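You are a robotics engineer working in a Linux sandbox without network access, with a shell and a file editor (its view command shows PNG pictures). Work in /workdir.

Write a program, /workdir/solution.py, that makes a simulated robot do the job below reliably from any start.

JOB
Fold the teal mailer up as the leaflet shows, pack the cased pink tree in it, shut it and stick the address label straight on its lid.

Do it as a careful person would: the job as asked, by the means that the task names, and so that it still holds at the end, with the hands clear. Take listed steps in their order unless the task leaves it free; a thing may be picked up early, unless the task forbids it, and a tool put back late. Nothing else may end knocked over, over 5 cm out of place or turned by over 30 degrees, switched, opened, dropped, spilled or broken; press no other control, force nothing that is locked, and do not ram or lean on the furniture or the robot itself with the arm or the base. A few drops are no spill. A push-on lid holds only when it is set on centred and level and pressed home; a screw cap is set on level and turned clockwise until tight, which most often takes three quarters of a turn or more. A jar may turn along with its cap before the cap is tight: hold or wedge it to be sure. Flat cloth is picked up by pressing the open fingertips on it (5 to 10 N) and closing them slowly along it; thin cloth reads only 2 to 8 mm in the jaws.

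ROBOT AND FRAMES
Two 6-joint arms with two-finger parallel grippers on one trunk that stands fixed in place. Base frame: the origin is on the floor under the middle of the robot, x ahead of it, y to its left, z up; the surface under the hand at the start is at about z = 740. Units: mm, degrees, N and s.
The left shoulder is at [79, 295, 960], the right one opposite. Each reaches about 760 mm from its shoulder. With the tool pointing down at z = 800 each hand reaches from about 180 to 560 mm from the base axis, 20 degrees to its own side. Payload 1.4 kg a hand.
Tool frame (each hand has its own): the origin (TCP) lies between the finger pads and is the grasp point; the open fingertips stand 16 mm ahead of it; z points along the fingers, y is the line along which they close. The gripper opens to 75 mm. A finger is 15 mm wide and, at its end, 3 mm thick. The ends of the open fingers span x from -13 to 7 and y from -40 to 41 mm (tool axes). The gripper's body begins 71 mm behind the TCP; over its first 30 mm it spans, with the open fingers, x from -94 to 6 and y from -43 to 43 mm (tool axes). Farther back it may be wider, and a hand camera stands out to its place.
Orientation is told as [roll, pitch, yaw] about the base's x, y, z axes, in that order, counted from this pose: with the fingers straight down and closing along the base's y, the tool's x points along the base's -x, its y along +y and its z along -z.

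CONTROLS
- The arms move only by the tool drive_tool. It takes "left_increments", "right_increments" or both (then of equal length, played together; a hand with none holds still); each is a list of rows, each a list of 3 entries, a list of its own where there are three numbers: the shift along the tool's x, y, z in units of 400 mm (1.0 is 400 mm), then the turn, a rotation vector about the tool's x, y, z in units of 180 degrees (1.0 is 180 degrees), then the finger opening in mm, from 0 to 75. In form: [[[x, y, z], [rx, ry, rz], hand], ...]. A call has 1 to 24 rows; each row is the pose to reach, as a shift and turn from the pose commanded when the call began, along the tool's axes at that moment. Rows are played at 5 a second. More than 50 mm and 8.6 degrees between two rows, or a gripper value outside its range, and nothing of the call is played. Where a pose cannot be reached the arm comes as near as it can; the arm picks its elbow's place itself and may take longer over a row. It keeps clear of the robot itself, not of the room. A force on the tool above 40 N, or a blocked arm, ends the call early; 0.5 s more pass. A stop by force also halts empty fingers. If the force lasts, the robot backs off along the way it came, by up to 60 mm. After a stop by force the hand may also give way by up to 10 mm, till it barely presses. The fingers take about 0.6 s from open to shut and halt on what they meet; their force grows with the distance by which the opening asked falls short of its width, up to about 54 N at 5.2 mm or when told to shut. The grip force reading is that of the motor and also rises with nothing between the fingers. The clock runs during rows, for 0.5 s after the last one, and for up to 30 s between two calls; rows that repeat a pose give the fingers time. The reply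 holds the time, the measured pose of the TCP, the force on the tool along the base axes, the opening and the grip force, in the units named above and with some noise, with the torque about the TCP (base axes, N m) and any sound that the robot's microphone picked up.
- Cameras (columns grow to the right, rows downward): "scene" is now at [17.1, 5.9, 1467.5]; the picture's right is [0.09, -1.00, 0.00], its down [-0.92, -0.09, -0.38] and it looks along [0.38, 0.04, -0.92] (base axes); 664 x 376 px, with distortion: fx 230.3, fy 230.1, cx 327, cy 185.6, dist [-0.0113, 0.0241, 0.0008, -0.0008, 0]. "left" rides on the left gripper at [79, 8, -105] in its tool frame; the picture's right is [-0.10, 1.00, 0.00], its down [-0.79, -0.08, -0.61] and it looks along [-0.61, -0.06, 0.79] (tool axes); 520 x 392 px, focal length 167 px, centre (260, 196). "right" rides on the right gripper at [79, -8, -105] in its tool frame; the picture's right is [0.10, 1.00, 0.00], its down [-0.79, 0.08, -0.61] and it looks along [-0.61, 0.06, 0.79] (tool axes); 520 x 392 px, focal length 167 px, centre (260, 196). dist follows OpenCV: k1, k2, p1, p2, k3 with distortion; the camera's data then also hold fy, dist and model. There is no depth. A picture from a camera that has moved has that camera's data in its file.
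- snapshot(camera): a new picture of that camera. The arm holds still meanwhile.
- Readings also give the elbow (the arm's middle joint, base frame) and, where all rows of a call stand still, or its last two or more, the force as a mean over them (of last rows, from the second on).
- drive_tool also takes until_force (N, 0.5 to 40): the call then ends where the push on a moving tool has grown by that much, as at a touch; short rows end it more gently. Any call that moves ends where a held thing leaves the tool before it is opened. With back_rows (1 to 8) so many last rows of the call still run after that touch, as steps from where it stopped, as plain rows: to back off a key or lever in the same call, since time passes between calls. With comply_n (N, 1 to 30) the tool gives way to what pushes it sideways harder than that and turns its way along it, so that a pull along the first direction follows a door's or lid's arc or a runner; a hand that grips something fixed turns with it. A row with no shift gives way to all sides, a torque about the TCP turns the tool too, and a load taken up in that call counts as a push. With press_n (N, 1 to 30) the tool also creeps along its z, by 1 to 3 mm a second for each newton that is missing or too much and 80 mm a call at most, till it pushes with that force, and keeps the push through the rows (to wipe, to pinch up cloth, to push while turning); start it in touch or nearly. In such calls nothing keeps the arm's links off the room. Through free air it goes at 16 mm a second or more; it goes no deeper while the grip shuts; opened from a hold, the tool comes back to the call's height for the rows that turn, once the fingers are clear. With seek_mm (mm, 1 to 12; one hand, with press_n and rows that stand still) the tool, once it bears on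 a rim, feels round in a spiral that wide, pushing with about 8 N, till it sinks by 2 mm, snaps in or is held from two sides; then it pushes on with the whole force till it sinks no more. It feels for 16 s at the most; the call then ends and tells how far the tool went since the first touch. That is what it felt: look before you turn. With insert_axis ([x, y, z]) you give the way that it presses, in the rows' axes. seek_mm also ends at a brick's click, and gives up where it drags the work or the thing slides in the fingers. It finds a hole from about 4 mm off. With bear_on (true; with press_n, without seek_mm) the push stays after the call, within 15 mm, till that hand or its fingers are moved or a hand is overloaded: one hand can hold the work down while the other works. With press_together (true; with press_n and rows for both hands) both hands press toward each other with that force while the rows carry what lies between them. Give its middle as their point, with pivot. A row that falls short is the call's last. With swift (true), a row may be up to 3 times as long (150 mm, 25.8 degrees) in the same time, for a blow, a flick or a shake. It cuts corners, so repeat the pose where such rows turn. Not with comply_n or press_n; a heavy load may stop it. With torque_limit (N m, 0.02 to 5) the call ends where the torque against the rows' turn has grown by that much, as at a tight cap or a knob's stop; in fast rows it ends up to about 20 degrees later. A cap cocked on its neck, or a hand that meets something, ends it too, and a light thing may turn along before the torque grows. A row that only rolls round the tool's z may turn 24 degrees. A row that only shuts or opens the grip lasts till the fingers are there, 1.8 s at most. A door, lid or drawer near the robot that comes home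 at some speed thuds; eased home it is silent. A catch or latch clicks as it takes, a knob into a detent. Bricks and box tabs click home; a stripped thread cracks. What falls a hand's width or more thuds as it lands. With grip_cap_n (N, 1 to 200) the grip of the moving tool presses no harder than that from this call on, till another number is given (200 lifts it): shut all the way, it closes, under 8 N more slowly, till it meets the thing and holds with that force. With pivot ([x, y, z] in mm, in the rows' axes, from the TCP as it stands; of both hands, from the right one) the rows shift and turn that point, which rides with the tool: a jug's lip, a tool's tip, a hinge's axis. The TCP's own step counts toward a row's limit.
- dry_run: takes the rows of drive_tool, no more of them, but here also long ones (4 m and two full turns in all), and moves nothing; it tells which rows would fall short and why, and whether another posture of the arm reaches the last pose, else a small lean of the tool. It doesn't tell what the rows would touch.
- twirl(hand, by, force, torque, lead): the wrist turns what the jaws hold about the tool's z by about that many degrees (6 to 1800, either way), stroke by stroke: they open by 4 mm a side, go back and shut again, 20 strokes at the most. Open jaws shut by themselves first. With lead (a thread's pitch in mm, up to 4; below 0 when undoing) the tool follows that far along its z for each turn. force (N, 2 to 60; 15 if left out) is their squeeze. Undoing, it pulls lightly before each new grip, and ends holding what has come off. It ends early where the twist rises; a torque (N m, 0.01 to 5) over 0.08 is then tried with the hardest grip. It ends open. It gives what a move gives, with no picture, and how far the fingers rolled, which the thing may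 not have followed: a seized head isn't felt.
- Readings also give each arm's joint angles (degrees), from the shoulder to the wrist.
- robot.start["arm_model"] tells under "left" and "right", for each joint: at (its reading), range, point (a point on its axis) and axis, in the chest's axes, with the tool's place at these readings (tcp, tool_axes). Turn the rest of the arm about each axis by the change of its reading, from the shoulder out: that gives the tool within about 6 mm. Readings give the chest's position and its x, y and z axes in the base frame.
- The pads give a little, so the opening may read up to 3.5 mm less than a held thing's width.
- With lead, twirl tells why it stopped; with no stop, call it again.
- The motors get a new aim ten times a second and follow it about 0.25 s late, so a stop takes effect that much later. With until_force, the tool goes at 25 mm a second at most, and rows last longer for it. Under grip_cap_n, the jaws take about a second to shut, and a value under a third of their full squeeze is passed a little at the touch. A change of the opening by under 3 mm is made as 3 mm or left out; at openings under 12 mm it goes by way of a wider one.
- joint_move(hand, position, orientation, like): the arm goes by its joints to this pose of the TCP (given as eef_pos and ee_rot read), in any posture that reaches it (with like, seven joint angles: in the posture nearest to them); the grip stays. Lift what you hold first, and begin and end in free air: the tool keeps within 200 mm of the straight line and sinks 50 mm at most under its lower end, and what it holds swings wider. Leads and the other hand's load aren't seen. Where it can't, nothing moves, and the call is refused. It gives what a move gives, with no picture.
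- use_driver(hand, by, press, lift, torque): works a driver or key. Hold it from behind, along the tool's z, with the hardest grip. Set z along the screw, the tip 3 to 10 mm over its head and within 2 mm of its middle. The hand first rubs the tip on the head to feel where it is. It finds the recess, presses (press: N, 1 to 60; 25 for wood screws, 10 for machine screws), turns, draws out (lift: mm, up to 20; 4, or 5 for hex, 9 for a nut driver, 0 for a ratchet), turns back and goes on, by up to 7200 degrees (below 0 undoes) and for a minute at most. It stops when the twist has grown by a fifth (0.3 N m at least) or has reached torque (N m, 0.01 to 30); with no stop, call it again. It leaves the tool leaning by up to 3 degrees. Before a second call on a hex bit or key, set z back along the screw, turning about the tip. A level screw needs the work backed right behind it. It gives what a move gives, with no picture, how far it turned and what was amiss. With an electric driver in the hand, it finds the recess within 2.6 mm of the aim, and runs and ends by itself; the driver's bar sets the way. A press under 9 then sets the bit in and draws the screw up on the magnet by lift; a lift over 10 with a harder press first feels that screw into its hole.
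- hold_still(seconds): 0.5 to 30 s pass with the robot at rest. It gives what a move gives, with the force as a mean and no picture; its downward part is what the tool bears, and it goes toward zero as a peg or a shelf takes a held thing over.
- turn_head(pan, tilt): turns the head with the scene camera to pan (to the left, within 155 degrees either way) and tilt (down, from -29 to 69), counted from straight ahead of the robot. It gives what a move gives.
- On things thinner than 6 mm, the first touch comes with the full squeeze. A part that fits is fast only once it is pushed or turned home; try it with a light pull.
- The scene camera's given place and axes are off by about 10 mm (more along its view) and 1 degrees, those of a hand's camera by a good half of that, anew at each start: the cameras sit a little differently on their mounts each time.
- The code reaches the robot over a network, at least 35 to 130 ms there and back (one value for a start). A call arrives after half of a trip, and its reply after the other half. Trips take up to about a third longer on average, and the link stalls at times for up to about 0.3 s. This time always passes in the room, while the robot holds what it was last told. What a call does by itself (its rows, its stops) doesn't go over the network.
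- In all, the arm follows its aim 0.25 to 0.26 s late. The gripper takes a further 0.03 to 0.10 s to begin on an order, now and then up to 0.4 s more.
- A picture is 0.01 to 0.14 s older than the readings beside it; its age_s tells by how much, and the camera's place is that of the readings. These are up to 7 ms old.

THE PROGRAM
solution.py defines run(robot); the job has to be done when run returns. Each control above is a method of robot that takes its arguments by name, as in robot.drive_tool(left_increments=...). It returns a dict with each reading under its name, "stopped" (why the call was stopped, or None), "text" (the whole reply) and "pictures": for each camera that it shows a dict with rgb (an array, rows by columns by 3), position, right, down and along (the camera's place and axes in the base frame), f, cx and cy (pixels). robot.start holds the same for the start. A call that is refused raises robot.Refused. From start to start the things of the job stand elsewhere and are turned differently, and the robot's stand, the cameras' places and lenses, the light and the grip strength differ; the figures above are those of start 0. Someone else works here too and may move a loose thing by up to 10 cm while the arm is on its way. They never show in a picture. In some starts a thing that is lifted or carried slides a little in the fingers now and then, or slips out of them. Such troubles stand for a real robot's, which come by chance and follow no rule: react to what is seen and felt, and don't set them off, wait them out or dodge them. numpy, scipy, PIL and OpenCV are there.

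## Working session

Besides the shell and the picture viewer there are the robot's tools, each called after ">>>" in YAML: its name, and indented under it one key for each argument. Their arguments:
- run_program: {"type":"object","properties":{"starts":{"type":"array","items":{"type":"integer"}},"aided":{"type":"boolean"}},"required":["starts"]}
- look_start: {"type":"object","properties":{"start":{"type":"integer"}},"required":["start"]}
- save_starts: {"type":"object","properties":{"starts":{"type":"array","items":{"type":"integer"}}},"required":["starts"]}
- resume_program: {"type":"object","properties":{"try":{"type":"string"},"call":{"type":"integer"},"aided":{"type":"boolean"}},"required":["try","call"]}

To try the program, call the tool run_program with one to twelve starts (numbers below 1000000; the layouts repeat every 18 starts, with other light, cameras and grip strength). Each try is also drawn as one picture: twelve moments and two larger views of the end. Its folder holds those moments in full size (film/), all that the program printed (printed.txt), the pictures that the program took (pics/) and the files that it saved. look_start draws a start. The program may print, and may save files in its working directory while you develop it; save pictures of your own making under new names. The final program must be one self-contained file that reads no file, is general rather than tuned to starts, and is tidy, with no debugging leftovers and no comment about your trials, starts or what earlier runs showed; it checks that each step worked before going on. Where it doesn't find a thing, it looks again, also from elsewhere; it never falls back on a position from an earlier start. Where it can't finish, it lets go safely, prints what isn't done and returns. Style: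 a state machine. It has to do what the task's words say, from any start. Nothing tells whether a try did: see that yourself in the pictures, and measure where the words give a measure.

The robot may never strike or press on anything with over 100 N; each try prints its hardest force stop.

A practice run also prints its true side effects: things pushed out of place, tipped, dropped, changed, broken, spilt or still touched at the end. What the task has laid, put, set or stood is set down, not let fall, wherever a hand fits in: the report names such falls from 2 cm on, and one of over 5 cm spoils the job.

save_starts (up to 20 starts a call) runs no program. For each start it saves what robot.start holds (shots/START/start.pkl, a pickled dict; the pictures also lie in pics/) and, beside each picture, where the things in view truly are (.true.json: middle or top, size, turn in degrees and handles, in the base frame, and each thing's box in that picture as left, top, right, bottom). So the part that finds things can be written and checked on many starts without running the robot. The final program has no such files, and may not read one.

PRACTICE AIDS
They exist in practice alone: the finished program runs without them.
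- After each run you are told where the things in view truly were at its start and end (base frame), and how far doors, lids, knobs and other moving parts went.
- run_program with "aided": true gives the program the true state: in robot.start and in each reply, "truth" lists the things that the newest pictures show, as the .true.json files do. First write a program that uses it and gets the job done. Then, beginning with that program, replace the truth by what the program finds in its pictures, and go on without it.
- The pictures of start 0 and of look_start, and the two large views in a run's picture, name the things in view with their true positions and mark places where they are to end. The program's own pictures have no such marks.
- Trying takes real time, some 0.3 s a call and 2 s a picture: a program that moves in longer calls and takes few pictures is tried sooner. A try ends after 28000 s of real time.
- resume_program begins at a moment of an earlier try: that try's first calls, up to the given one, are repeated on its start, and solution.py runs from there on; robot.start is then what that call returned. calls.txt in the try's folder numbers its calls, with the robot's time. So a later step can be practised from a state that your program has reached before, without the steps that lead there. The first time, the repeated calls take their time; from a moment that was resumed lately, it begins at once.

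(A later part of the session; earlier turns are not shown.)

View /workdir/w/a.png

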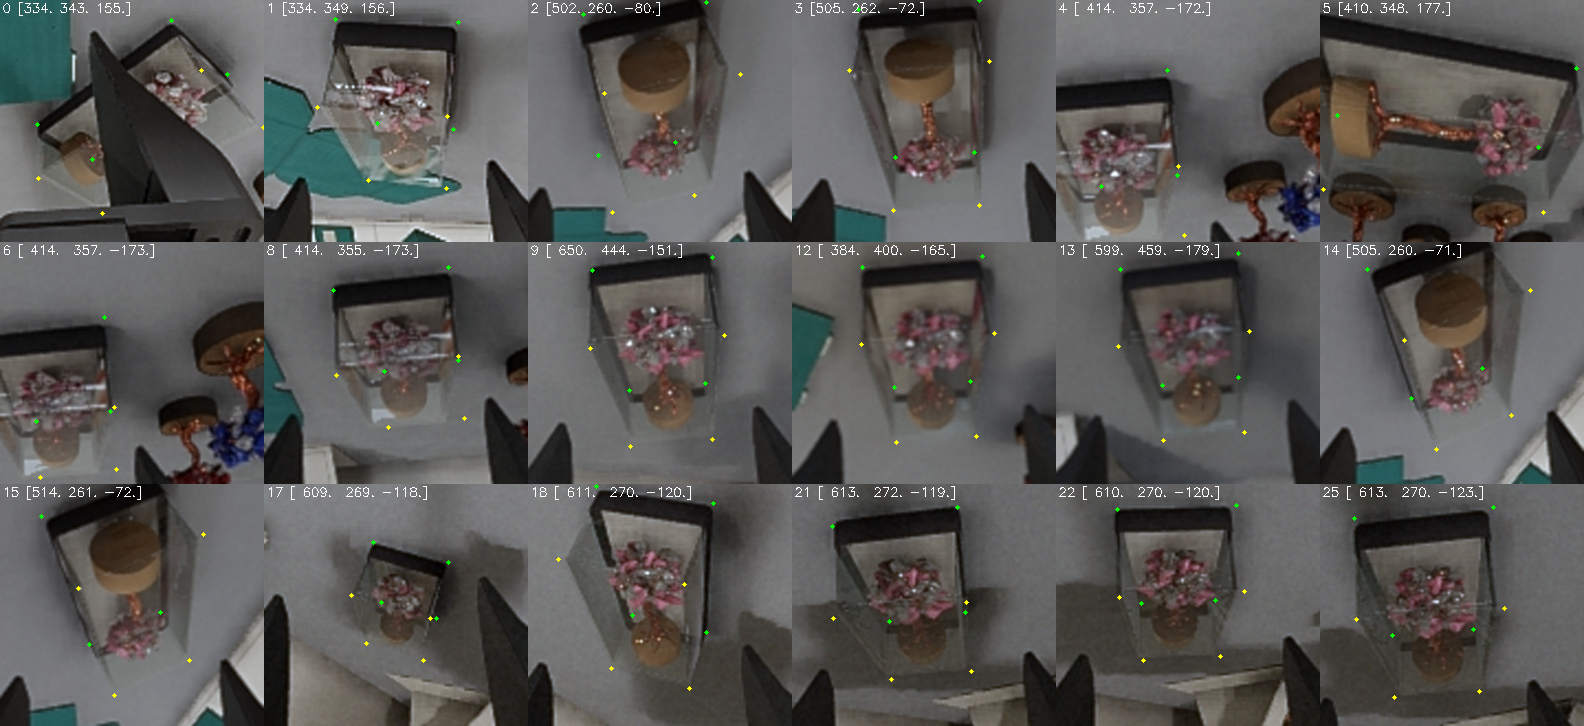

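```bash
cd /workdir; wc -l src/*; cat src/head.txt src/a_geom.py src/b_mailer.py
```

```text
      0 src/__pycache__
    224 src/a_geom.py
    102 src/b_mailer.py
    301 src/c_sight.py
    103 src/d_belief.py
    195 src/dd_room.py
    349 src/e_body.py
    198 src/f_plan.py
    292 src/g_paths.py
    324 src/h_hands.py
      7 src/head.txt
    110 src/i_case.py
    187 src/j_mover.py
     80 src/k_label.py
    307 src/l_job.py
   2779 total
"""Folds the teal mailer, packs the cased pink tree, shuts the lid and sticks the address label on it.

A model of the mailer's creased blank is fitted to the pictures. That gives its place and every crease
angle, and it shows how the soft arms truly stand. For each fold the program chooses a hand, a way to turn
it and a place on the table that leave enough room, and afterwards it looks whether the fold has taken.
The state machine at the end of the file lists the steps.
"""
import numpy as np
from scipy.spatial.transform import Rotation

# ---------------------------------------------------------------------------
# Poses: 4 x 4 matrices in mm and degrees; every function takes stacks of them
# ---------------------------------------------------------------------------

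TABLE = 740.0
DOWN = np.diag([-1.0, 1.0, -1.0, 1.0])


def vec(*parts):
    return np.stack(np.broadcast_arrays(*parts), -1).astype(float)


def norm(v):
    return np.linalg.norm(v, axis=-1)


def unit(v):
    return v / np.maximum(norm(v), 1e-9)[..., None]


def sind(a):
    return np.sin(np.radians(a))


def cosd(a):
    return np.cos(np.radians(a))


def atand(y, x):
    return np.degrees(np.arctan2(y, x))


def wrap(a, period=360):
    return (a + period / 2) % period - period / 2


def shift(*p):
    p = np.asarray(p[0], float) if len(p) == 1 else vec(*p)
    M = np.tile(np.eye(4), p.shape[:-1] + (1, 1))
    M[..., :3, 3] = p
    return M


def spin(*v):
    """Turn by a rotation vector."""
    v = np.asarray(v[0], float) if len(v) == 1 else vec(*v)
    M = shift(0 * v)
    if v.size:
        M[..., :3, :3] = Rotation.from_rotvec(np.radians(v).reshape(-1, 3)).as_matrix().reshape(v.shape + (3,))
    return M


def turn_about(axis, angle):
    """Turn about x, y or z (0, 1 or 2)."""
    M, i, j = np.zeros(np.shape(angle) + (4, 4)), (axis + 1) % 3, (axis + 2) % 3
    M[..., 3, 3] = M[..., axis, axis] = 1
    M[..., i, i] = M[..., j, j] = cosd(angle)
    M[..., j, i] = sind(angle)
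    M[..., i, j] = -M[..., j, i]
    return M


def rotvec(M):
    v = Rotation.from_matrix(M[..., :3, :3].reshape(-1, 3, 3)).as_rotvec(degrees=True)
    return v.reshape(M.shape[:-2] + (3,))


def nudge(d, about=(0, 0, 0)):
    """Shift by d[:3] and turn by d[3:6] about a point."""
    return shift(d[..., :3] + about) @ spin(d[..., 3:6]) @ shift(-np.asarray(about, float))


def inv(M):
    return np.linalg.inv(M)


def apply(M, p):
    return np.einsum('...ij,...j->...i', M[..., :3, :3], np.asarray(p, float)) + M[..., :3, 3]


def carry(M, points):
    """Every point by every pose."""
    return points @ np.swapaxes(M[..., :3, :3], -1, -2) + M[..., None, :3, 3]


def beyond(planes, points):
    """How far points lie outside the convex body that these planes bound."""
    return (planes[:, :3] @ points.reshape(-1, 3).T + planes[:, 3:]).max(0).reshape(points.shape[:-1])


def blend(A, B, t):
    t = np.asarray(t, float)[..., None]
    return shift(t * (B[:3, 3] - A[:3, 3])) @ A @ spin(t * rotvec(inv(A) @ B))


def on_table(x, y, yaw):
    return shift(x, y, TABLE) @ spin(0, 0, yaw)


def spot(M):
    """x, y and yaw of a pose."""
    return vec(M[..., 0, 3], M[..., 1, 3], atand(M[..., 1, 0], M[..., 0, 0]))


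# ---------------------------------------------------------------------------
# The arms
# ---------------------------------------------------------------------------

SIDE = {'left': 1, 'right': -1}
HAND = {1: 'left', -1: 'right'}
OTHER = {'left': 'right', 'right': 'left'}
Q_MIN = np.array([-148, -88, 2, -88, 2, -118.0])
Q_MAX = np.array([173, 118, 175, 88, 178, 118.0])
STIFFNESS = np.array([75, 75, 77, 10.5, 10.8, 10.5])     # N m / rad of the motors
FLEX = np.array([0, 0.05, 0.06, 0.15, 0.3, 0.1])        # degrees / N m behind the encoders
FRICTION = np.array([0.08, 0.25, 0.18, 0.1, 0.12, 0.1])  # degrees that a joint trails
MASSES = [(1.2, (0, 0, 140)), (1.0, (130, 0, 50)), (0.45, (20, 0, -50)), (0.4, (0, 0, -30)),
          (0.55, (-35, 0, -75))]
UPPER_ARM, FOREARM, FOREARM_RISE = 264.0, np.hypot(245, 60), atand(60, 245)
WRIST_CENTRE = np.array([-44, 0, -166.3])


def shoulder(hand):
    return np.array([60, 300 * SIDE[hand], 960.0])


def links(hand, q):
    """Frames of the upper arm, the forearm, the two wrist links and the tool."""
    s, q = SIDE[hand], np.moveaxis(q, -1, 0)
    upper = shift(shoulder(hand)) @ turn_about(2, -s * q[0]) @ shift(20, 0, 0) @ turn_about(1, q[1])
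    fore = upper @ shift(0, 0, UPPER_ARM) @ turn_about(1, q[2] - 90)
    wrist = fore @ shift(245, 0, 60) @ turn_about(1, q[3] - 90)
    yoke = wrist @ shift(0, 0, -74) @ turn_about(0, s * (q[4] - 90))
    return upper, fore, wrist, yoke, yoke @ turn_about(2, s * q[5]) @ (DOWN @ shift(-WRIST_CENTRE))


def forward(hand, q):
    return links(hand, q)[-1]


def inverse(hand, M):
    """Joint angles for a tool pose; far outside their range where there are none."""
    w = apply(M, WRIST_CENTRE) - shoulder(hand)
    heading = atand(w[..., 1], w[..., 0])
    R = turn_about(2, -heading) @ M @ DOWN
    pitch, twist = atand(R[..., 0, 2], R[..., 2, 2]), atand(R[..., 1, 0], R[..., 1, 1])
    roll = -np.degrees(np.arcsin(np.clip(R[..., 1, 2], -1, 1)))
    out, up = norm(w[..., :2]) - 20 + 74 * sind(pitch), w[..., 2] + 74 * cosd(pitch)
    span = np.hypot(out, up)
    k = (UPPER_ARM ** 2 + span ** 2 - FOREARM ** 2) / (2 * UPPER_ARM * span)
    lift = atand(out, up) - np.degrees(np.arccos(np.clip(k, -1, 1)))
    droop = FOREARM_RISE - atand(up - UPPER_ARM * cosd(lift), out - UPPER_ARM * sind(lift))
    elbow = droop - lift + 90 - 500 * np.maximum(k - 1, 0)
    s = SIDE[hand]
    return vec(-s * heading, lift, elbow, pitch - droop + 90, 90 + s * roll, s * twist)


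def joint_margin(q):
    """Degrees to the nearest joint limit; a stretched elbow counts as one."""
    stretch = (q[..., 2] - FOREARM_RISE - 12) / 2
    return np.minimum(np.minimum(q - Q_MIN, Q_MAX - q).min(-1), stretch)


def joint_axes(hand, F):
    """Direction of each joint's axis and a point on it, from the links' frames."""
    s = SIDE[hand]
    return list(zip([np.array([0, 0, -s]), F[0][..., :3, 1], F[1][..., :3, 1], F[2][..., :3, 1],
                     s * F[3][..., :3, 0], s * F[3][..., :3, 2]],
                    [shoulder(hand)] + [F[i][..., :3, 3] for i in (0, 1, 2, 3, 3)]))


def levers(hand, q, point):
    """Metres that a point moves per radian of each joint."""
    return np.stack([np.cross(axis, point - origin) / 1000 for axis, origin in joint_axes(hand, links(hand, q))], -2)


def weight_torque(hand, q):
    F = links(hand, q)
    weights = [(9.81e-3 * mass, apply(M, centre)) for M, (mass, centre) in zip(F, MASSES)]
    arms = [(axis, sum(w * (p - origin) for w, p in weights[max(i - 1, 0):]))
            for i, (axis, origin) in enumerate(joint_axes(hand, F))]
    return vec(*[axis[..., 0] * arm[..., 1] - axis[..., 1] * arm[..., 0] for axis, arm in arms])


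# Points of the tool: the middle of the shut fingertips, their corner on the camera's side, and the pads' middle.
TIP, HEEL, PAD = np.array([-1, 0, 16.0]), np.array([5, 0, 16.0]), np.array([-5, 0, 0.0])


def posed(point, yaw=0, pitch=0, roll=0, at=TIP):
    """Tool pose with its point `at` on `point`. Unturned, the fingers point down and close along y
    with the camera toward -x; pitch leans the hand toward +x and roll toward -y."""
    return shift(point) @ spin(0, 0, yaw) @ spin(roll, 0, 0) @ spin(0, pitch, 0) @ DOWN @ shift(-at)


FINGER_BALLS = np.array([(x, y, z, r) for z, y, r, xs in (
    (13, 0, 3.5, (3, -5)), (5, 0, 4.5, (2, -7, -14)), (-6, 1, 6, (1, -10, -21)),
    (-19, 3, 8, (0, -14, -27)), (-34, 6, 10, (-2, -20, -37)), (-52, 11, 13, (-4, -24, -44, -64)))
    for x in xs], float)
BODY_BALLS = np.array(
    [(x, y, -74, 15) for x in (-6, -31, -56, -81) for y in (-31, -10, 10, 31)]
    + [(-82, 0, -93, 17)] + [(-44, 0, z, 33) for z in (-105, -135, -165)]
    + [(x, 0, -113, 13) for x in (0, 20, 40, 60)] + [(86, 0, -114, 25)], float)
ARM_BALLS = [np.array([(0, 0, z, 48) for z in (50, 100, 155, 210, 264)], float),
             np.array([(x, 0, 57, 42) for x in (10, 60, 110, 160, 205)], float),
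             np.array([(5, 0, -8, 48), (45, 0, -74, 35), (78, 0, -74, 35)], float)]
FINGERS = 2 * len(FINGER_BALLS)


RADII = np.concatenate([FINGER_BALLS, FINGER_BALLS, BODY_BALLS, *ARM_BALLS])[:, 3]
HAND_BALLS = FINGERS + len(BODY_BALLS)


def hand_balls(M, gap):
    fingers = [carry(M @ shift(0, s * np.asarray(gap) / 2, 0), FINGER_BALLS[:, :3] * (1, s, 1)) for s in (1, -1)]
    return np.concatenate([*fingers, carry(M, BODY_BALLS[:, :3])], -2)


def arm_balls(hand, q, gap):
    """Centres and radii of balls that cover an arm, the fingers first."""
    F = links(hand, q)
    return np.concatenate([hand_balls(F[-1], gap)] + [carry(M, b[:, :3]) for M, b in zip(F, ARM_BALLS)], -2), RADII
import cv2
from a_geom import *

# ---------------------------------------------------------------------------
# The mailer. Its frame lies on the table under the middle of its bottom, x toward the lid.
# ---------------------------------------------------------------------------

CARD, WALL = 2.6, 60.5   # thickness of the card, height of a finished side


class Panel:
    """A flat piece of card that turns about a crease on its parent; angles count from flat."""

    def __init__(self, name, parent, pivot, axis, outline, holes=()):
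        self.name, self.parent = name, parent
        self.pivot, self.axis = np.array([*pivot, CARD / 2]), np.array([*axis, 0.0])
        self.rings = [np.array(ring, float) for ring in (outline, *holes)]
        hull = cv2.convexHull(self.rings[0].astype(np.float32))[:, 0].astype(float)
        step = unit(np.roll(hull, -1, 0) - hull)
        normal = np.c_[step[:, 1], -step[:, 0]]
        self.sides = np.c_[normal, 0 * hull[:, 0], -(normal * hull).sum(1)]
        self.planes = np.vstack([(0, 0, 1, -CARD), (0, 0, -1, 0), self.sides])
        self.corners = np.c_[hull, np.full(len(hull), CARD / 2)]


def cut_blank():
    def both(half):
        return half + [(x, -y) for x, y in half[::-1]]

    def arc(x, y, r, angles):
        return [(x + r * cosd(a), y + r * sind(a)) for a in angles]

    slots = [[(a * 18.6, b * 78.2), (a * 43.3, b * 78.2), (a * 43.3, b * 82.9), (a * 18.6, b * 82.9)]
             for a in (1, -1) for b in (1, -1)]
    notch, round_end = arc(-116.6, 0, 11, (15, 40, 65, 90)), arc(265.5, 54, 17, (90, 67, 45, 22, 0))
    panels = [
        Panel('bottom', None, (0, 0), (0, 0), both([(-59, 88), (59, 88)]), slots),
        Panel('front', 'bottom', (-59, 0), (0, 1), both(notch + [(-116.6, 84.7), (-59, 84.7)])),
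        Panel('back', 'bottom', (59, 0), (0, -1), both([(59, 84.7), (117, 84.7)])),
        Panel('lid', 'back', (117, 0), (0, -1), both([(117, 76.5), (231.5, 76.5)])),
        Panel('tuck', 'lid', (231.5, 0), (0, -1), both([(231.5, 71)] + round_end))]
    ear = [(61.9, 84.7), (61.9, 134), (65.5, 138.1), (98, 138.1), (107.8, 123), (111.8, 112), (114.5, 84.7)]
    wing = [(119, 76.5), (121.7, 87.5), (126.3, 95), (131.5, 100.8), (168, 124.9), (207.6, 124.7), (224.6, 76.5)]
    for side, s in SIDE.items():
        for name, parent, crease, outline in (
                ('front ear', 'front', 84.7, [(-x, y) for x, y in ear]),
                ('back ear', 'back', 84.7, ear),
                ('outer', 'bottom', 88.2, [(-59.2, 88), (-59.2, 145.5), (59.2, 145.5), (59.2, 88)]),
                ('top', f'{side} outer', 146.1, [(-55.3, 145.5), (-55.3, 152.5), (55.3, 152.5), (55.3, 145.5)]),
                ('inner', f'{side} top', 153, [(-55.3, 152.5), (-52.5, 208.5), (52.5, 208.5), (55.3, 152.5)]),
                ('wing', 'lid', 76.5, wing)):
            panels.append(Panel(f'{side} {name}', parent, (0, s * crease), (s, 0),
                                [(x, s * y) for x, y in outline]))
    return panels


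PANELS = cut_blank()
INDEX = {panel.name: i for i, panel in enumerate(PANELS)}
RIDES_ON = np.eye(len(PANELS), dtype=bool)
for _i, _panel in enumerate(PANELS[1:], 1):
    RIDES_ON[_i] |= RIDES_ON[INDEX[_panel.parent]]


def folded(folds):
    """Poses of all panels, each from its place in the flat blank, for these crease angles."""
    own = (shift([p.pivot for p in PANELS]) @ spin(np.array([p.axis for p in PANELS]) * folds[:, None])
           @ shift([-p.pivot for p in PANELS]))
    for i, panel in enumerate(PANELS[1:], 1):
        own[i] = own[INDEX[panel.parent]] @ own[i]
    return own


def card_distance(frames, points, panels=PANELS):
    """Distance from points to each panel, the panels first."""
    result = []
    for panel in panels:
        M = frames[INDEX[panel.name]]
        local = (points - M[:3, 3]).reshape(-1, 3) @ M[:3, :3]
        beside = beyond(panel.sides, local)
        above = abs(local[..., 2] - CARD / 2) - CARD / 2
        result.append(np.hypot(np.maximum(beside, 0), np.maximum(above, 0)))
    return np.reshape(result, (len(panels), *points.shape[:-1]))


def rim_samples(step=3.0):
    """Points along the rims of the panels, with their outward normals, panels and rings."""
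    rows = []
    for i, panel in enumerate(PANELS):
        for r, ring in enumerate(panel.rings):
            ends = np.roll(ring, -1, 0)
            outward = np.sign((ring[:, 0] * ends[:, 1] - ring[:, 1] * ends[:, 0]).sum()) * (-1 if r else 1)
            for a, b in zip(ring, ends):
                length, t = norm(b - a), unit(b - a)
                count = max(1, int((length - 2) / step))
                for d in (np.arange(count) + 0.5) / count * max(length - 2, 0) + min(1, length / 2):
                    rows.append((*(a + t * d), 0, outward * t[1], -outward * t[0], 0, i, r))
    rows = np.array(rows)
    return rows[:, :3], rows[:, 3:6], rows[:, 6].astype(int), rows[:, 7] > 0


RIM, RIM_NORMAL, RIM_PANEL, RIM_IN_SLOT = rim_samples()
RIM_ON_CREASE = (card_distance(folded(np.zeros(len(PANELS))), RIM + 0.9 * RIM_NORMAL) == 0).any(0)wc: src/__pycache__: Is a directory
```

```bash
cd /workdir; cat src/c_sight.py src/d_belief.py
```

```text
from scipy.linalg import block_diag
from scipy.optimize import least_squares
from b_mailer import *

# ---------------------------------------------------------------------------
# Pictures
# ---------------------------------------------------------------------------


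class View:
    """A picture with its lens, the pose given for its camera, and its colours balanced."""

    def __init__(self, picture):
        self.given = shift(picture['position'])
        self.given[:3, :3] = np.c_[picture['right'], picture['down'], picture['along']]
        self.focal = np.array([picture['f'], picture.get('fy', picture['f'])])
        self.centre = np.array([picture['cx'], picture['cy']])
        self.lens = picture.get('dist', (0, 0, 0, 0, 0))
        rgb = np.asarray(picture['rgb'], np.float32)
        self.size = np.array(rgb.shape[1::-1])
        top, spread = rgb.max(2), np.ptp(rgb, axis=2)
        grey = rgb[(spread < 0.3 * top) & (top > 70) & (top < 240)]
        if len(grey) > 2000:
            rgb = rgb / np.median(grey / grey.mean(1, keepdims=True), 0)
        self.rgb, self.light = rgb, rgb.mean(2)
        self.teal = rgb[..., 1:].mean(2) - rgb[..., 0]

    def project(self, camera, points):
        p = apply(inv(camera), points)
        x, y = np.moveaxis(p[..., :2] / np.maximum(p[..., 2:], 1e-3), -1, 0)
        k1, k2, p1, p2, k3 = self.lens
        r = np.minimum(x * x + y * y, 4)
        k = 1 + k1 * r + k2 * r * r + k3 * r ** 3
        return self.centre + self.focal * vec(x * k + 2 * p1 * x * y + p2 * (r + 2 * x * x),
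                                              y * k + 2 * p2 * x * y + p1 * (r + 2 * y * y))

    def shows(self, pixels, border=3):
        return ((pixels > border) & (pixels < self.size - 1 - border)).all(-1)

    def across(self, camera, points, tangents, outward):
        """Pixels of points on a rim, and the rim's outward normals in the picture."""
        u = self.project(camera, points)
        t = unit(self.project(camera, points + 0.1 * tangents) - u)
        n = vec(t[:, 1], -t[:, 0])
        scale = 10 * ((self.project(camera, points + 0.1 * outward) - u) * n).sum(1)
        return u, n * np.sign(scale)[:, None], np.maximum(abs(scale), 1e-3)


def sample(image, pixels):
    pixels = np.clip(pixels, -1e4, 1e4).astype(np.float32)
    return cv2.remap(image, pixels[..., 0], pixels[..., 1], cv2.INTER_LINEAR, borderMode=cv2.BORDER_REPLICATE)


def profiles(image, pixels, normals, offsets):
    """The image along each normal, smoothed along the rim."""
    line = pixels[:, None] + normals[:, None] * offsets[:, None]
    side = vec(-normals[:, 1], normals[:, 0])[:, None]
    return sum(sample(image, line + k * side) for k in (-1, 0, 1)) / 3


def fall(profile):
    """How much a profile of half-pixel steps drops at each of them."""
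    drop = np.zeros_like(profile)
    drop[:, 2:-2] = (profile[:, :-4] + profile[:, 1:-3] - profile[:, 3:-1] - profile[:, 4:]) / 2
    return drop


def peak(values, best, offsets):
    rows, best = np.arange(len(best)), best.clip(1, len(offsets) - 2)
    a, b, c = (values[rows, best + k] for k in (-1, 0, 1))
    return offsets[best] + np.clip(0.25 * (a - c) / np.minimum(a - 2 * b + c, -1e-6), -0.5, 0.5)


# ---------------------------------------------------------------------------
# Where a hand's camera sits, from the outline of its fingers
# ---------------------------------------------------------------------------

FINGER_BACK = np.array([(-53, 23), (-44, 19.5), (-32, 14.7), (-20, 9.7), (-10, 6), (-2, 4.8), (5, 3.6),
                        (12, 2.4), (16, 1.7)]).T
FINGER_SLOPE = np.array([(-32, -43.6), (-20, -35.5), (-10, -29.5), (0, -23), (8, -17.1), (14, -10.6)]).T


def finger_outline(gap):
    """Points on the fingers' outline as the camera sees it, with tangents and outward directions."""
    rows, half = [], 0.52 * gap
    for s in (1, -1):
        for z in np.arange(14, -50, -2.0):
            below, here, above = np.interp([z - 0.5, z, z + 0.5], *FINGER_BACK)
            rows.append([(6 + (16 - z) / 64, s * (half + here), z), (0, s * (below - above), -1), (0, s, 0)])
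        rows += 6 * [[(6, s * (half + 0.85), 16), (0, 1, 0), (0, 0, 1)]]
        if gap > 60:
            rows += [[(np.interp(z, *FINGER_SLOPE), s * half, z), (-1, 0, -1), (-1, 0, 0)]
                     for z in np.arange(10, -30, -2.0)]
            rows += [[(x, s * (half + 23), -62), (1, 0, 0), (0, 0, -1)] for x in np.arange(4, -15, -2.0)]
    return np.array(rows, float).transpose(1, 0, 2)


def fit_mount(nominal, shots):
    """The camera's true pose on the tool, and the share of the outline that agrees with it."""
    def attempt(d):
        for reach in (12, 8, 5, 3, 2, 2):
            offsets, found = np.arange(-reach - 2, reach + 2.1, 0.5), []
            for view, gap in shots:
                points, tangents, outward = finger_outline(gap)
                u, n, _ = view.across(nominal @ nudge(d), points, tangents, outward)
                rise = -fall(profiles(view.light, u, n, offsets))
                edge = u + n * peak(rise, rise.argmax(1), offsets)[:, None]
                found.append((view, points, edge, n, rise.max(1) > 20))

            def misses(d):
                return np.concatenate([np.where(seen, ((view.project(nominal @ nudge(d), p) - edge) * n).sum(1), 9)
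                                       for view, p, edge, n, seen in found])

            d = least_squares(lambda d: np.r_[misses(d), d[3:] / 0.4], d, loss='cauchy',
                              f_scale=max(0.3, reach / 8), max_nfev=12).x
        return np.mean(abs(misses(d)) < 0.7), nominal @ nudge(d)

    share, mount = max((attempt(np.array([0, 0, z, 0, 0, 0.0])) for z in (-12, 0, 12)), key=lambda a: a[0])
    return mount, share


# ---------------------------------------------------------------------------
# Fitting the mailer's rims to a picture
# ---------------------------------------------------------------------------

def ray_entry(planes, eye, rays):
    """Where rays enter a convex body, in ray lengths (inf for a miss), and by which plane."""
    slope = rays @ planes[:, :3].T
    t = -(planes[:, 3] + planes[:, :3] @ eye) / np.where(slope == 0, 1e-12, slope)
    inward, leave = np.where(slope < 0, t, -np.inf), np.where(slope >= 0, t, np.inf).min(1)
    enter = inward.max(1)
    return np.where((enter < leave) & (leave > 0), enter, np.inf), inward.argmax(1)


def first_card(frames, eye, points):
    """Along rays through points: distance (1 at the point), the panel met, and if by a face."""
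    depth, which, face = np.full(len(points), np.inf), np.full(len(points), -1), np.zeros(len(points), bool)
    for i, (panel, M) in enumerate(zip(PANELS, frames)):
        t, plane = ray_entry(panel.planes, apply(inv(M), eye), (points - eye) @ M[:3, :3])
        nearer = t < depth
        depth[nearer], which[nearer], face[nearer] = t[nearer], i, plane[nearer] < 2
    return depth, which, face


def behind_balls(eye, points, centres, radii):
    rays, offsets = unit(points - eye), centres - eye
    outside = norm(offsets) > radii + 8
    offsets, radii = offsets[outside], radii[outside]
    along = rays @ offsets.T
    return ((along > 0) & (along < norm(points - eye)[:, None] + radii)
            & (norm(offsets) ** 2 - along ** 2 < (radii + 2) ** 2)).any(1)


class Rims:
    """The rims that a camera, posed in the mailer's frame, ought to show: steps from teal to something else,
    and lines where a cut edge looks thin and has teal on both sides."""

    def __init__(self, view, camera, folds, balls):
        self.view, self.camera, self.frames = view, camera, folded(folds)
        eye, M = camera[:3, 3], self.frames[RIM_PANEL]
        middle, face = apply(M, RIM + (0, 0, CARD / 2)), M[:, :3, 2]
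        outward, rays = np.einsum('nij,nj->ni', M[:, :3, :3], RIM_NORMAL), unit(middle - eye)
        tangent = np.cross(face, outward)
        aside = np.cross(tangent, rays)
        u, n, scale = view.across(camera, middle, tangent, unit(aside))
        k = np.flatnonzero(view.shows(u) & (apply(inv(camera), middle)[:, 2] > 20) & (norm(aside) > 0.3))
        k = k[~behind_balls(eye, middle[k], *balls)]
        middle, face, pixel, panel = middle[k], face[k], unit(aside[k]) / scale[k, None], RIM_PANEL[k]
        cut, slant = (outward[k] * rays[k]).sum(1) < 0, (face * unit(pixel)).sum(1)
        sides = np.array([-1, 1])[:, None, None]
        corners = middle + face * CARD / 2 * np.where(cut, sides[..., 0] * np.sign(slant),
                                                      -np.sign((face * rays[k]).sum(1)))[..., None]
        probes = np.stack([corners + 2.2 * sides * pixel, corners - 1.1 * sides * pixel])
        depth, which, teal = (a.reshape(2, 2, -1) for a in first_card(self.frames, eye, probes.reshape(-1, 3)))
        lit, width = teal[0] & ((which[0] == panel) | (depth[0] > 0.99)), cut * abs(slant) * CARD * scale[k]
        line = lit.all(0) & (0.35 < width) & (width < 2) & ~RIM_ON_CREASE[k] & ~RIM_IN_SLOT[k]
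        step = (lit & ~line & (depth[1] > np.where(RIM_ON_CREASE[k], 9, 0.97))
                & (~teal[1] | RIM_IN_SLOT[k] & (scale[k] > 0.6) & (which[0] == panel)))
        chosen = np.vstack([step, line])
        self.points = np.concatenate([corners, middle[None]])[chosen]
        self.normals = np.stack([n[k], -n[k], n[k]])[chosen]
        self.panel, self.is_line = np.tile(panel, (3, 1))[chosen], chosen.nonzero()[0] == 2
        self.pixels = view.project(camera, self.points)

    def jacobian(self, about):
        """Pixels that each sample moves outward as the camera is nudged, and as the creases turn."""
        slope = vec(*[100 * ((self.view.project(self.camera, self.points + 0.01 * e) - self.pixels)
                             * self.normals).sum(1) for e in np.eye(3)])
        creases = [np.cross(self.points - apply(M, panel.pivot), slope) @ (M[:3, :3] @ panel.axis)
                   for panel, M in zip(PANELS, self.frames)]
        return (np.c_[-slope, -np.radians(np.cross(self.points - about, slope))],
                np.radians(vec(*creases)) * RIDES_ON[self.panel])

    def search(self, reach):
        """Offsets to the nearest clear step or line, and where there is one."""
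        if not len(reach):
            return reach, reach > 0
        offsets = np.arange(-np.ceil(reach.max()) - 4, np.ceil(reach.max()) + 4.1, 0.5)
        teal, light = (profiles(image, self.pixels, self.normals, offsets)
                       for image in (self.view.teal, self.view.light))
        share, inside = teal / np.maximum(light, 12), np.roll(teal, 4, 1)
        banks = np.minimum(np.roll(share, 4, 1), np.roll(share, -4, 1))
        outside = np.minimum(np.roll(teal, -2, 1), np.roll(teal, -4, 1))
        lines = self.is_line[:, None]
        signal = np.where(lines, (np.roll(share, 4, 1) + np.roll(share, -4, 1)) / 2 - share, fall(teal))
        strength = np.where(lines, 3 * signal / np.maximum(banks, 0.1), 2 * signal / np.maximum(inside, 1))
        clear = np.where(lines, (banks > 0.4) & (share < 0.88 * banks),
                         (inside > np.maximum(0.4 * np.roll(light, 4, 1), 8)) & (outside < 0.62 * inside))
        clear &= ((signal >= np.roll(signal, 1, 1)) & (signal > np.roll(signal, -1, 1)) & (strength > 0.3)
                  & (abs(offsets) <= reach[:, None]))
        score = clear * np.minimum(strength, 1) * np.exp(-1.4 * (offsets / reach[:, None]) ** 2)
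        return peak(signal, score.argmax(1), offsets), score.max(1) > 0


class Shot:
    """A picture, its camera's pose in the mailer's frame, and balls that hide things; some ride with the camera."""

    def __init__(self, view, camera, centres, radii, riding):
        self.view, self.camera, self.centres, self.radii, self.riding = view, camera, centres, radii, riding
        self.about = apply(camera, (0, 0, 120))

    def rims(self, change, folds):
        moved = nudge(change, self.about)
        centres = np.where(self.riding[:, None], apply(moved, self.centres), self.centres)
        return Rims(self.view, moved @ self.camera, folds, (centres, self.radii))


class Fit:
    """The change of the crease angles and of each camera's pose that best explains the pictures."""

    def __init__(self, shots, folds, prior, rounds=8):
        self.shots, self.change, doubt, known = shots, np.zeros(len(prior)), prior, inv(prior)
        for _ in range(rounds):
            self.folds, self.moves = folds + self.change[:len(folds)], self.change[len(folds):].reshape(-1, 6)
            self.rims = [shot.rims(move, self.folds) for shot, move in zip(shots, self.moves)]
            parts = [rims.jacobian(shot.about + move[:3]) for rims, shot, move in zip(self.rims, shots, self.moves)]
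            cameras, creases = zip(*parts)
            J = np.c_[np.vstack(creases), block_diag(*cameras)]
            reach = np.clip(2.5 * np.sqrt((J @ doubt * J).sum(1)), 2, 45)
            reaches = np.split(reach, np.cumsum([len(rims.panel) for rims in self.rims]))
            offset, found = map(np.concatenate, zip(*[rims.search(r) for rims, r in zip(self.rims, reaches)]))
            step = np.zeros(len(prior))
            for narrow in (0.6, 0.36, 0.24, 0.15, 0.12, 0.12):
                width = np.maximum(reach * narrow, 0.6)
                weight = found / (1 + ((offset - J @ step) / width) ** 2) ** 2 / (4 * width ** 2)
                information = (J.T * weight) @ J + known
                step = np.linalg.solve(information, (J.T * weight) @ offset - known @ self.change)
            self.change, self.spread = self.change + step, inv(information)
            doubt = 3 * self.spread + 0.3 * doubt
        self.panel = np.concatenate([rims.panel for rims in self.rims])
        self.agrees = found & (abs(offset - J @ step) < 1.2)
        self.share, self.merit = self.agrees.sum() / max(len(self.agrees), 1), merit(self.agrees)
        self.good = self.share > 0.55 and self.agrees.sum() > 30

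    def suspects(self, loose):
        """Those of the loose creases whose panels are not seen where they should be, the worst first."""
        agree, ought = (np.bincount(self.panel, weights, len(PANELS)) for weights in (self.agrees, None))
        lack = (0.6 * ought - agree) * loose
        return [i for i in np.argsort(-lack) if lack[i] > 3]

    def scan(self, crease):
        """The angle of one crease at which most rims agree with the pictures."""
        def worth(angle):
            folds = np.where(np.arange(len(PANELS)) == crease, angle, self.folds)
            rims = [shot.rims(move, folds) for shot, move in zip(self.shots, self.moves)]
            return merit(np.concatenate([r.search(np.full(len(r.panel), 3.0))[1] for r in rims]))

        return max(np.arange(max(self.folds[crease] - 60, -12), min(self.folds[crease] + 61, 125), 5), key=worth)


def merit(agrees):
    return agrees.sum() - 0.7 * (~agrees).sum()


def top_view(view, camera, image, cells, height=TABLE):
    """An image laid flat on a level plane, and where the picture covers it."""
    pixels = view.project(camera, vec(cells[..., 0], cells[..., 1], height))
    return sample(image, pixels), view.shows(pixels, 1)


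def find_mailer(view, camera, folds, balls, guess=(380, 0, 0), reach=180):
    """Pose of the mailer: its outline, as the camera casts it on the table, is tried at every place and turn."""
    cell, half, eye = 5.0, 70, camera[:3, 3]
    cells = vec(*np.meshgrid(np.arange(-200, 1050, cell), np.arange(-700, 700, cell), indexing='ij'), TABLE)
    share, covered = top_view(view, camera, view.teal / np.maximum(view.light, 20), cells)
    unseen = ~covered | (cells[..., 0] < 185) | behind_balls(eye, cells.reshape(-1, 3), *balls).reshape(covered.shape)
    evidence = np.where(unseen, 0, np.where(share > 0.4, 1, -1)).astype(np.float32)
    frames, best = folded(folds), (-np.inf, guess)
    for turns in (np.arange(-reach, reach, 4), np.arange(-8, 9, 2)):
        x, y, middle = best[1]
        for yaw in middle + turns:
            stencil = np.zeros(2 * [2 * half + 1], np.uint8)
            for panel, M in zip(PANELS, on_table(x, y, yaw) @ frames):
                rays = carry(M, panel.corners) - eye
                corners = (eye + rays * (TABLE - eye[2]) / rays[:, 2:] - (x, y, 0))[:, 1::-1] / cell + half
                cv2.fillConvexPoly(stencil, np.rint(16 * corners).astype(np.int32), 1, shift=4)
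            stencil = 2.0 * stencil - cv2.dilate(stencil, np.ones((7, 7), np.uint8))
            score = cv2.matchTemplate(evidence, stencil.astype(np.float32), cv2.TM_CCORR) / abs(stencil).sum()
            i, j = np.unravel_index(score.argmax(), score.shape)
            best = max(best, (score[i, j], np.r_[cells[i + half, j + half, :2], yaw]), key=lambda b: b[0])
    return on_table(*best[1])
from c_sight import *

# ---------------------------------------------------------------------------
# What is believed about the arms, the cameras and the mailer: one Kalman filter
# ---------------------------------------------------------------------------

PLATE = np.array([(1, 0, 0, -165), (-1, 0, 0, -80), (0, 1, 0, -410), (0, -1, 0, -410), (0, 0, 1, -852),
                  (0, 0, -1, 785)], float)   # the plate that carries both arms


class Belief:
    JOINTS = {'left': slice(0, 6), 'right': slice(6, 12)}
    SEAT = {'left': slice(12, 18), 'right': slice(18, 24)}
    STAND, SCENE, BOX, FOLDS = slice(24, 30), slice(30, 36), slice(36, 42), slice(42, 42 + len(PANELS))

    def __init__(self):
        sigma = np.r_[2 * [1.5, 1.5, 1.5, 2, 2, 2], 2 * [1.5, 1.5, 1.5, 0.3, 0.3, 0.3], 5, 5, 5, 0.5, 0.7, 0.5,
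                      10, 10, 14, 1, 1, 1, 20, 20, 0.1, 0.03, 0.03, 4, np.full(len(PANELS), 0.2)]
        self.x, self.P = np.zeros(len(sigma)), np.diag(sigma ** 2)
        self.x[self.STAND][4] = -0.6
        self.anchor = on_table(0, 0, 0)
        self.locked = np.array([panel.name.endswith(('bottom', 'top')) for panel in PANELS])   # too narrow to be seen

    def seat(self, hand, x):
        return nudge(x[..., self.STAND], (60, 0, 960)) @ nudge(x[..., self.SEAT[hand]], shoulder(hand))

    def links_at(self, hand, q, load, x=None):
        """The angles that the links truly have at the readings q."""
        x = self.x if x is None else x
        return q + x[..., self.JOINTS[hand]] - FLEX * (weight_torque(hand, q) + load)

    def tool(self, hand, q, load=0, x=None):
        x = self.x if x is None else x
        return self.seat(hand, x) @ forward(hand, self.links_at(hand, q, load, x))

    def joints(self, hand, M):
        """The readings at which the unloaded tool truly has the pose M."""
        q = inverse(hand, inv(self.seat(hand, self.x)) @ M) - self.x[self.JOINTS[hand]]
        return q + FLEX * weight_torque(hand, q)

    def balls(self, hand, q, gap, load=0):
        centres, radii = arm_balls(hand, self.links_at(hand, q, load), gap)
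        return carry(self.seat(hand, self.x), centres), radii

    def scene(self, given, x=None):
        return given @ nudge((self.x if x is None else x)[..., self.SCENE])

    def box_at(self, x):
        return nudge(x[..., self.BOX], self.anchor[:3, 3]) @ self.anchor

    @property
    def box(self):
        return self.box_at(self.x)

    @property
    def folds(self):
        return self.x[self.FOLDS]

    def fold(self, name):
        return self.folds[INDEX[name]]

    def reset(self, index, value, sigma):
        self.x[index], self.P[index, :], self.P[:, index] = value, 0, 0
        self.P[index, index] = np.square(sigma)

    def expect_fold(self, name, angle, sigma):
        self.reset(self.FOLDS.start + INDEX[name], angle, 0.3 if name.endswith('top') else sigma)

    def lock_fold(self, name, angle, sigma=0.5):
        self.expect_fold(name, angle, sigma)
        self.locked[INDEX[name]] = True

    def doubt(self, scale=1.0):
        """Creases that have been bent creep unless they are locked, and the mailer is easily nudged."""
        bent = np.minimum(abs(self.folds), 50)
        bent[INDEX['lid']] = bent[INDEX['back']] / 2
        index = np.r_[self.BOX, self.FOLDS]
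        self.P[index, index] += np.square(scale * np.r_[0.15, 0.15, 0, 0, 0, 0.1, (0.1 + bent / 35) * ~self.locked])

    def expect_box(self, pose=None, slide=0.0, turn=0.0, tilt=0.05):
        """The mailer may have moved on the table, to about this pose."""
        self.anchor = on_table(*spot(self.box if pose is None else pose))
        index = self.BOX.start + np.arange(6)
        self.x[index] = 0
        self.P[index, index] += np.square([slide, slide, 0, 0, 0, turn])
        self.reset(index[2:5], 0, [0.1 + tilt, tilt, tilt])

    def fit(self, sights, balls):
        """Fit the mailer to pictures. A sight is a picture, its camera's pose as a function of the states,
        the doubt that is left in that pose, and which of the balls that hide things ride with the camera."""
        states = self.x + 1e-3 * np.vstack([0 * self.x, np.eye(len(self.x))])
        shots, H, noises = [], [np.eye(len(self.x))[self.FOLDS]], [np.full(len(PANELS), 0.2)]
        for view, camera_at, noise, riding in sights:
            cameras = inv(self.box_at(states)) @ camera_at(states)
            shots.append(Shot(view, cameras[0], apply(inv(self.box), balls[0]), balls[1], riding))
            moves, about = cameras[1:] @ inv(cameras[0]), shots[-1].about
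            H.append(1e3 * np.c_[apply(moves, about) - about, rotvec(moves)].T)
            noises.append(noise)
        H = np.vstack(H)
        prior = H @ self.P @ H.T + np.diag(np.concatenate(noises) ** 2)
        fit, gain = Fit(shots, self.folds, prior), self.P @ H.T @ inv(prior)
        fit.x, fit.P = self.x + gain @ fit.change, self.P - gain @ (prior - fit.spread) @ gain.T
        return fit
```

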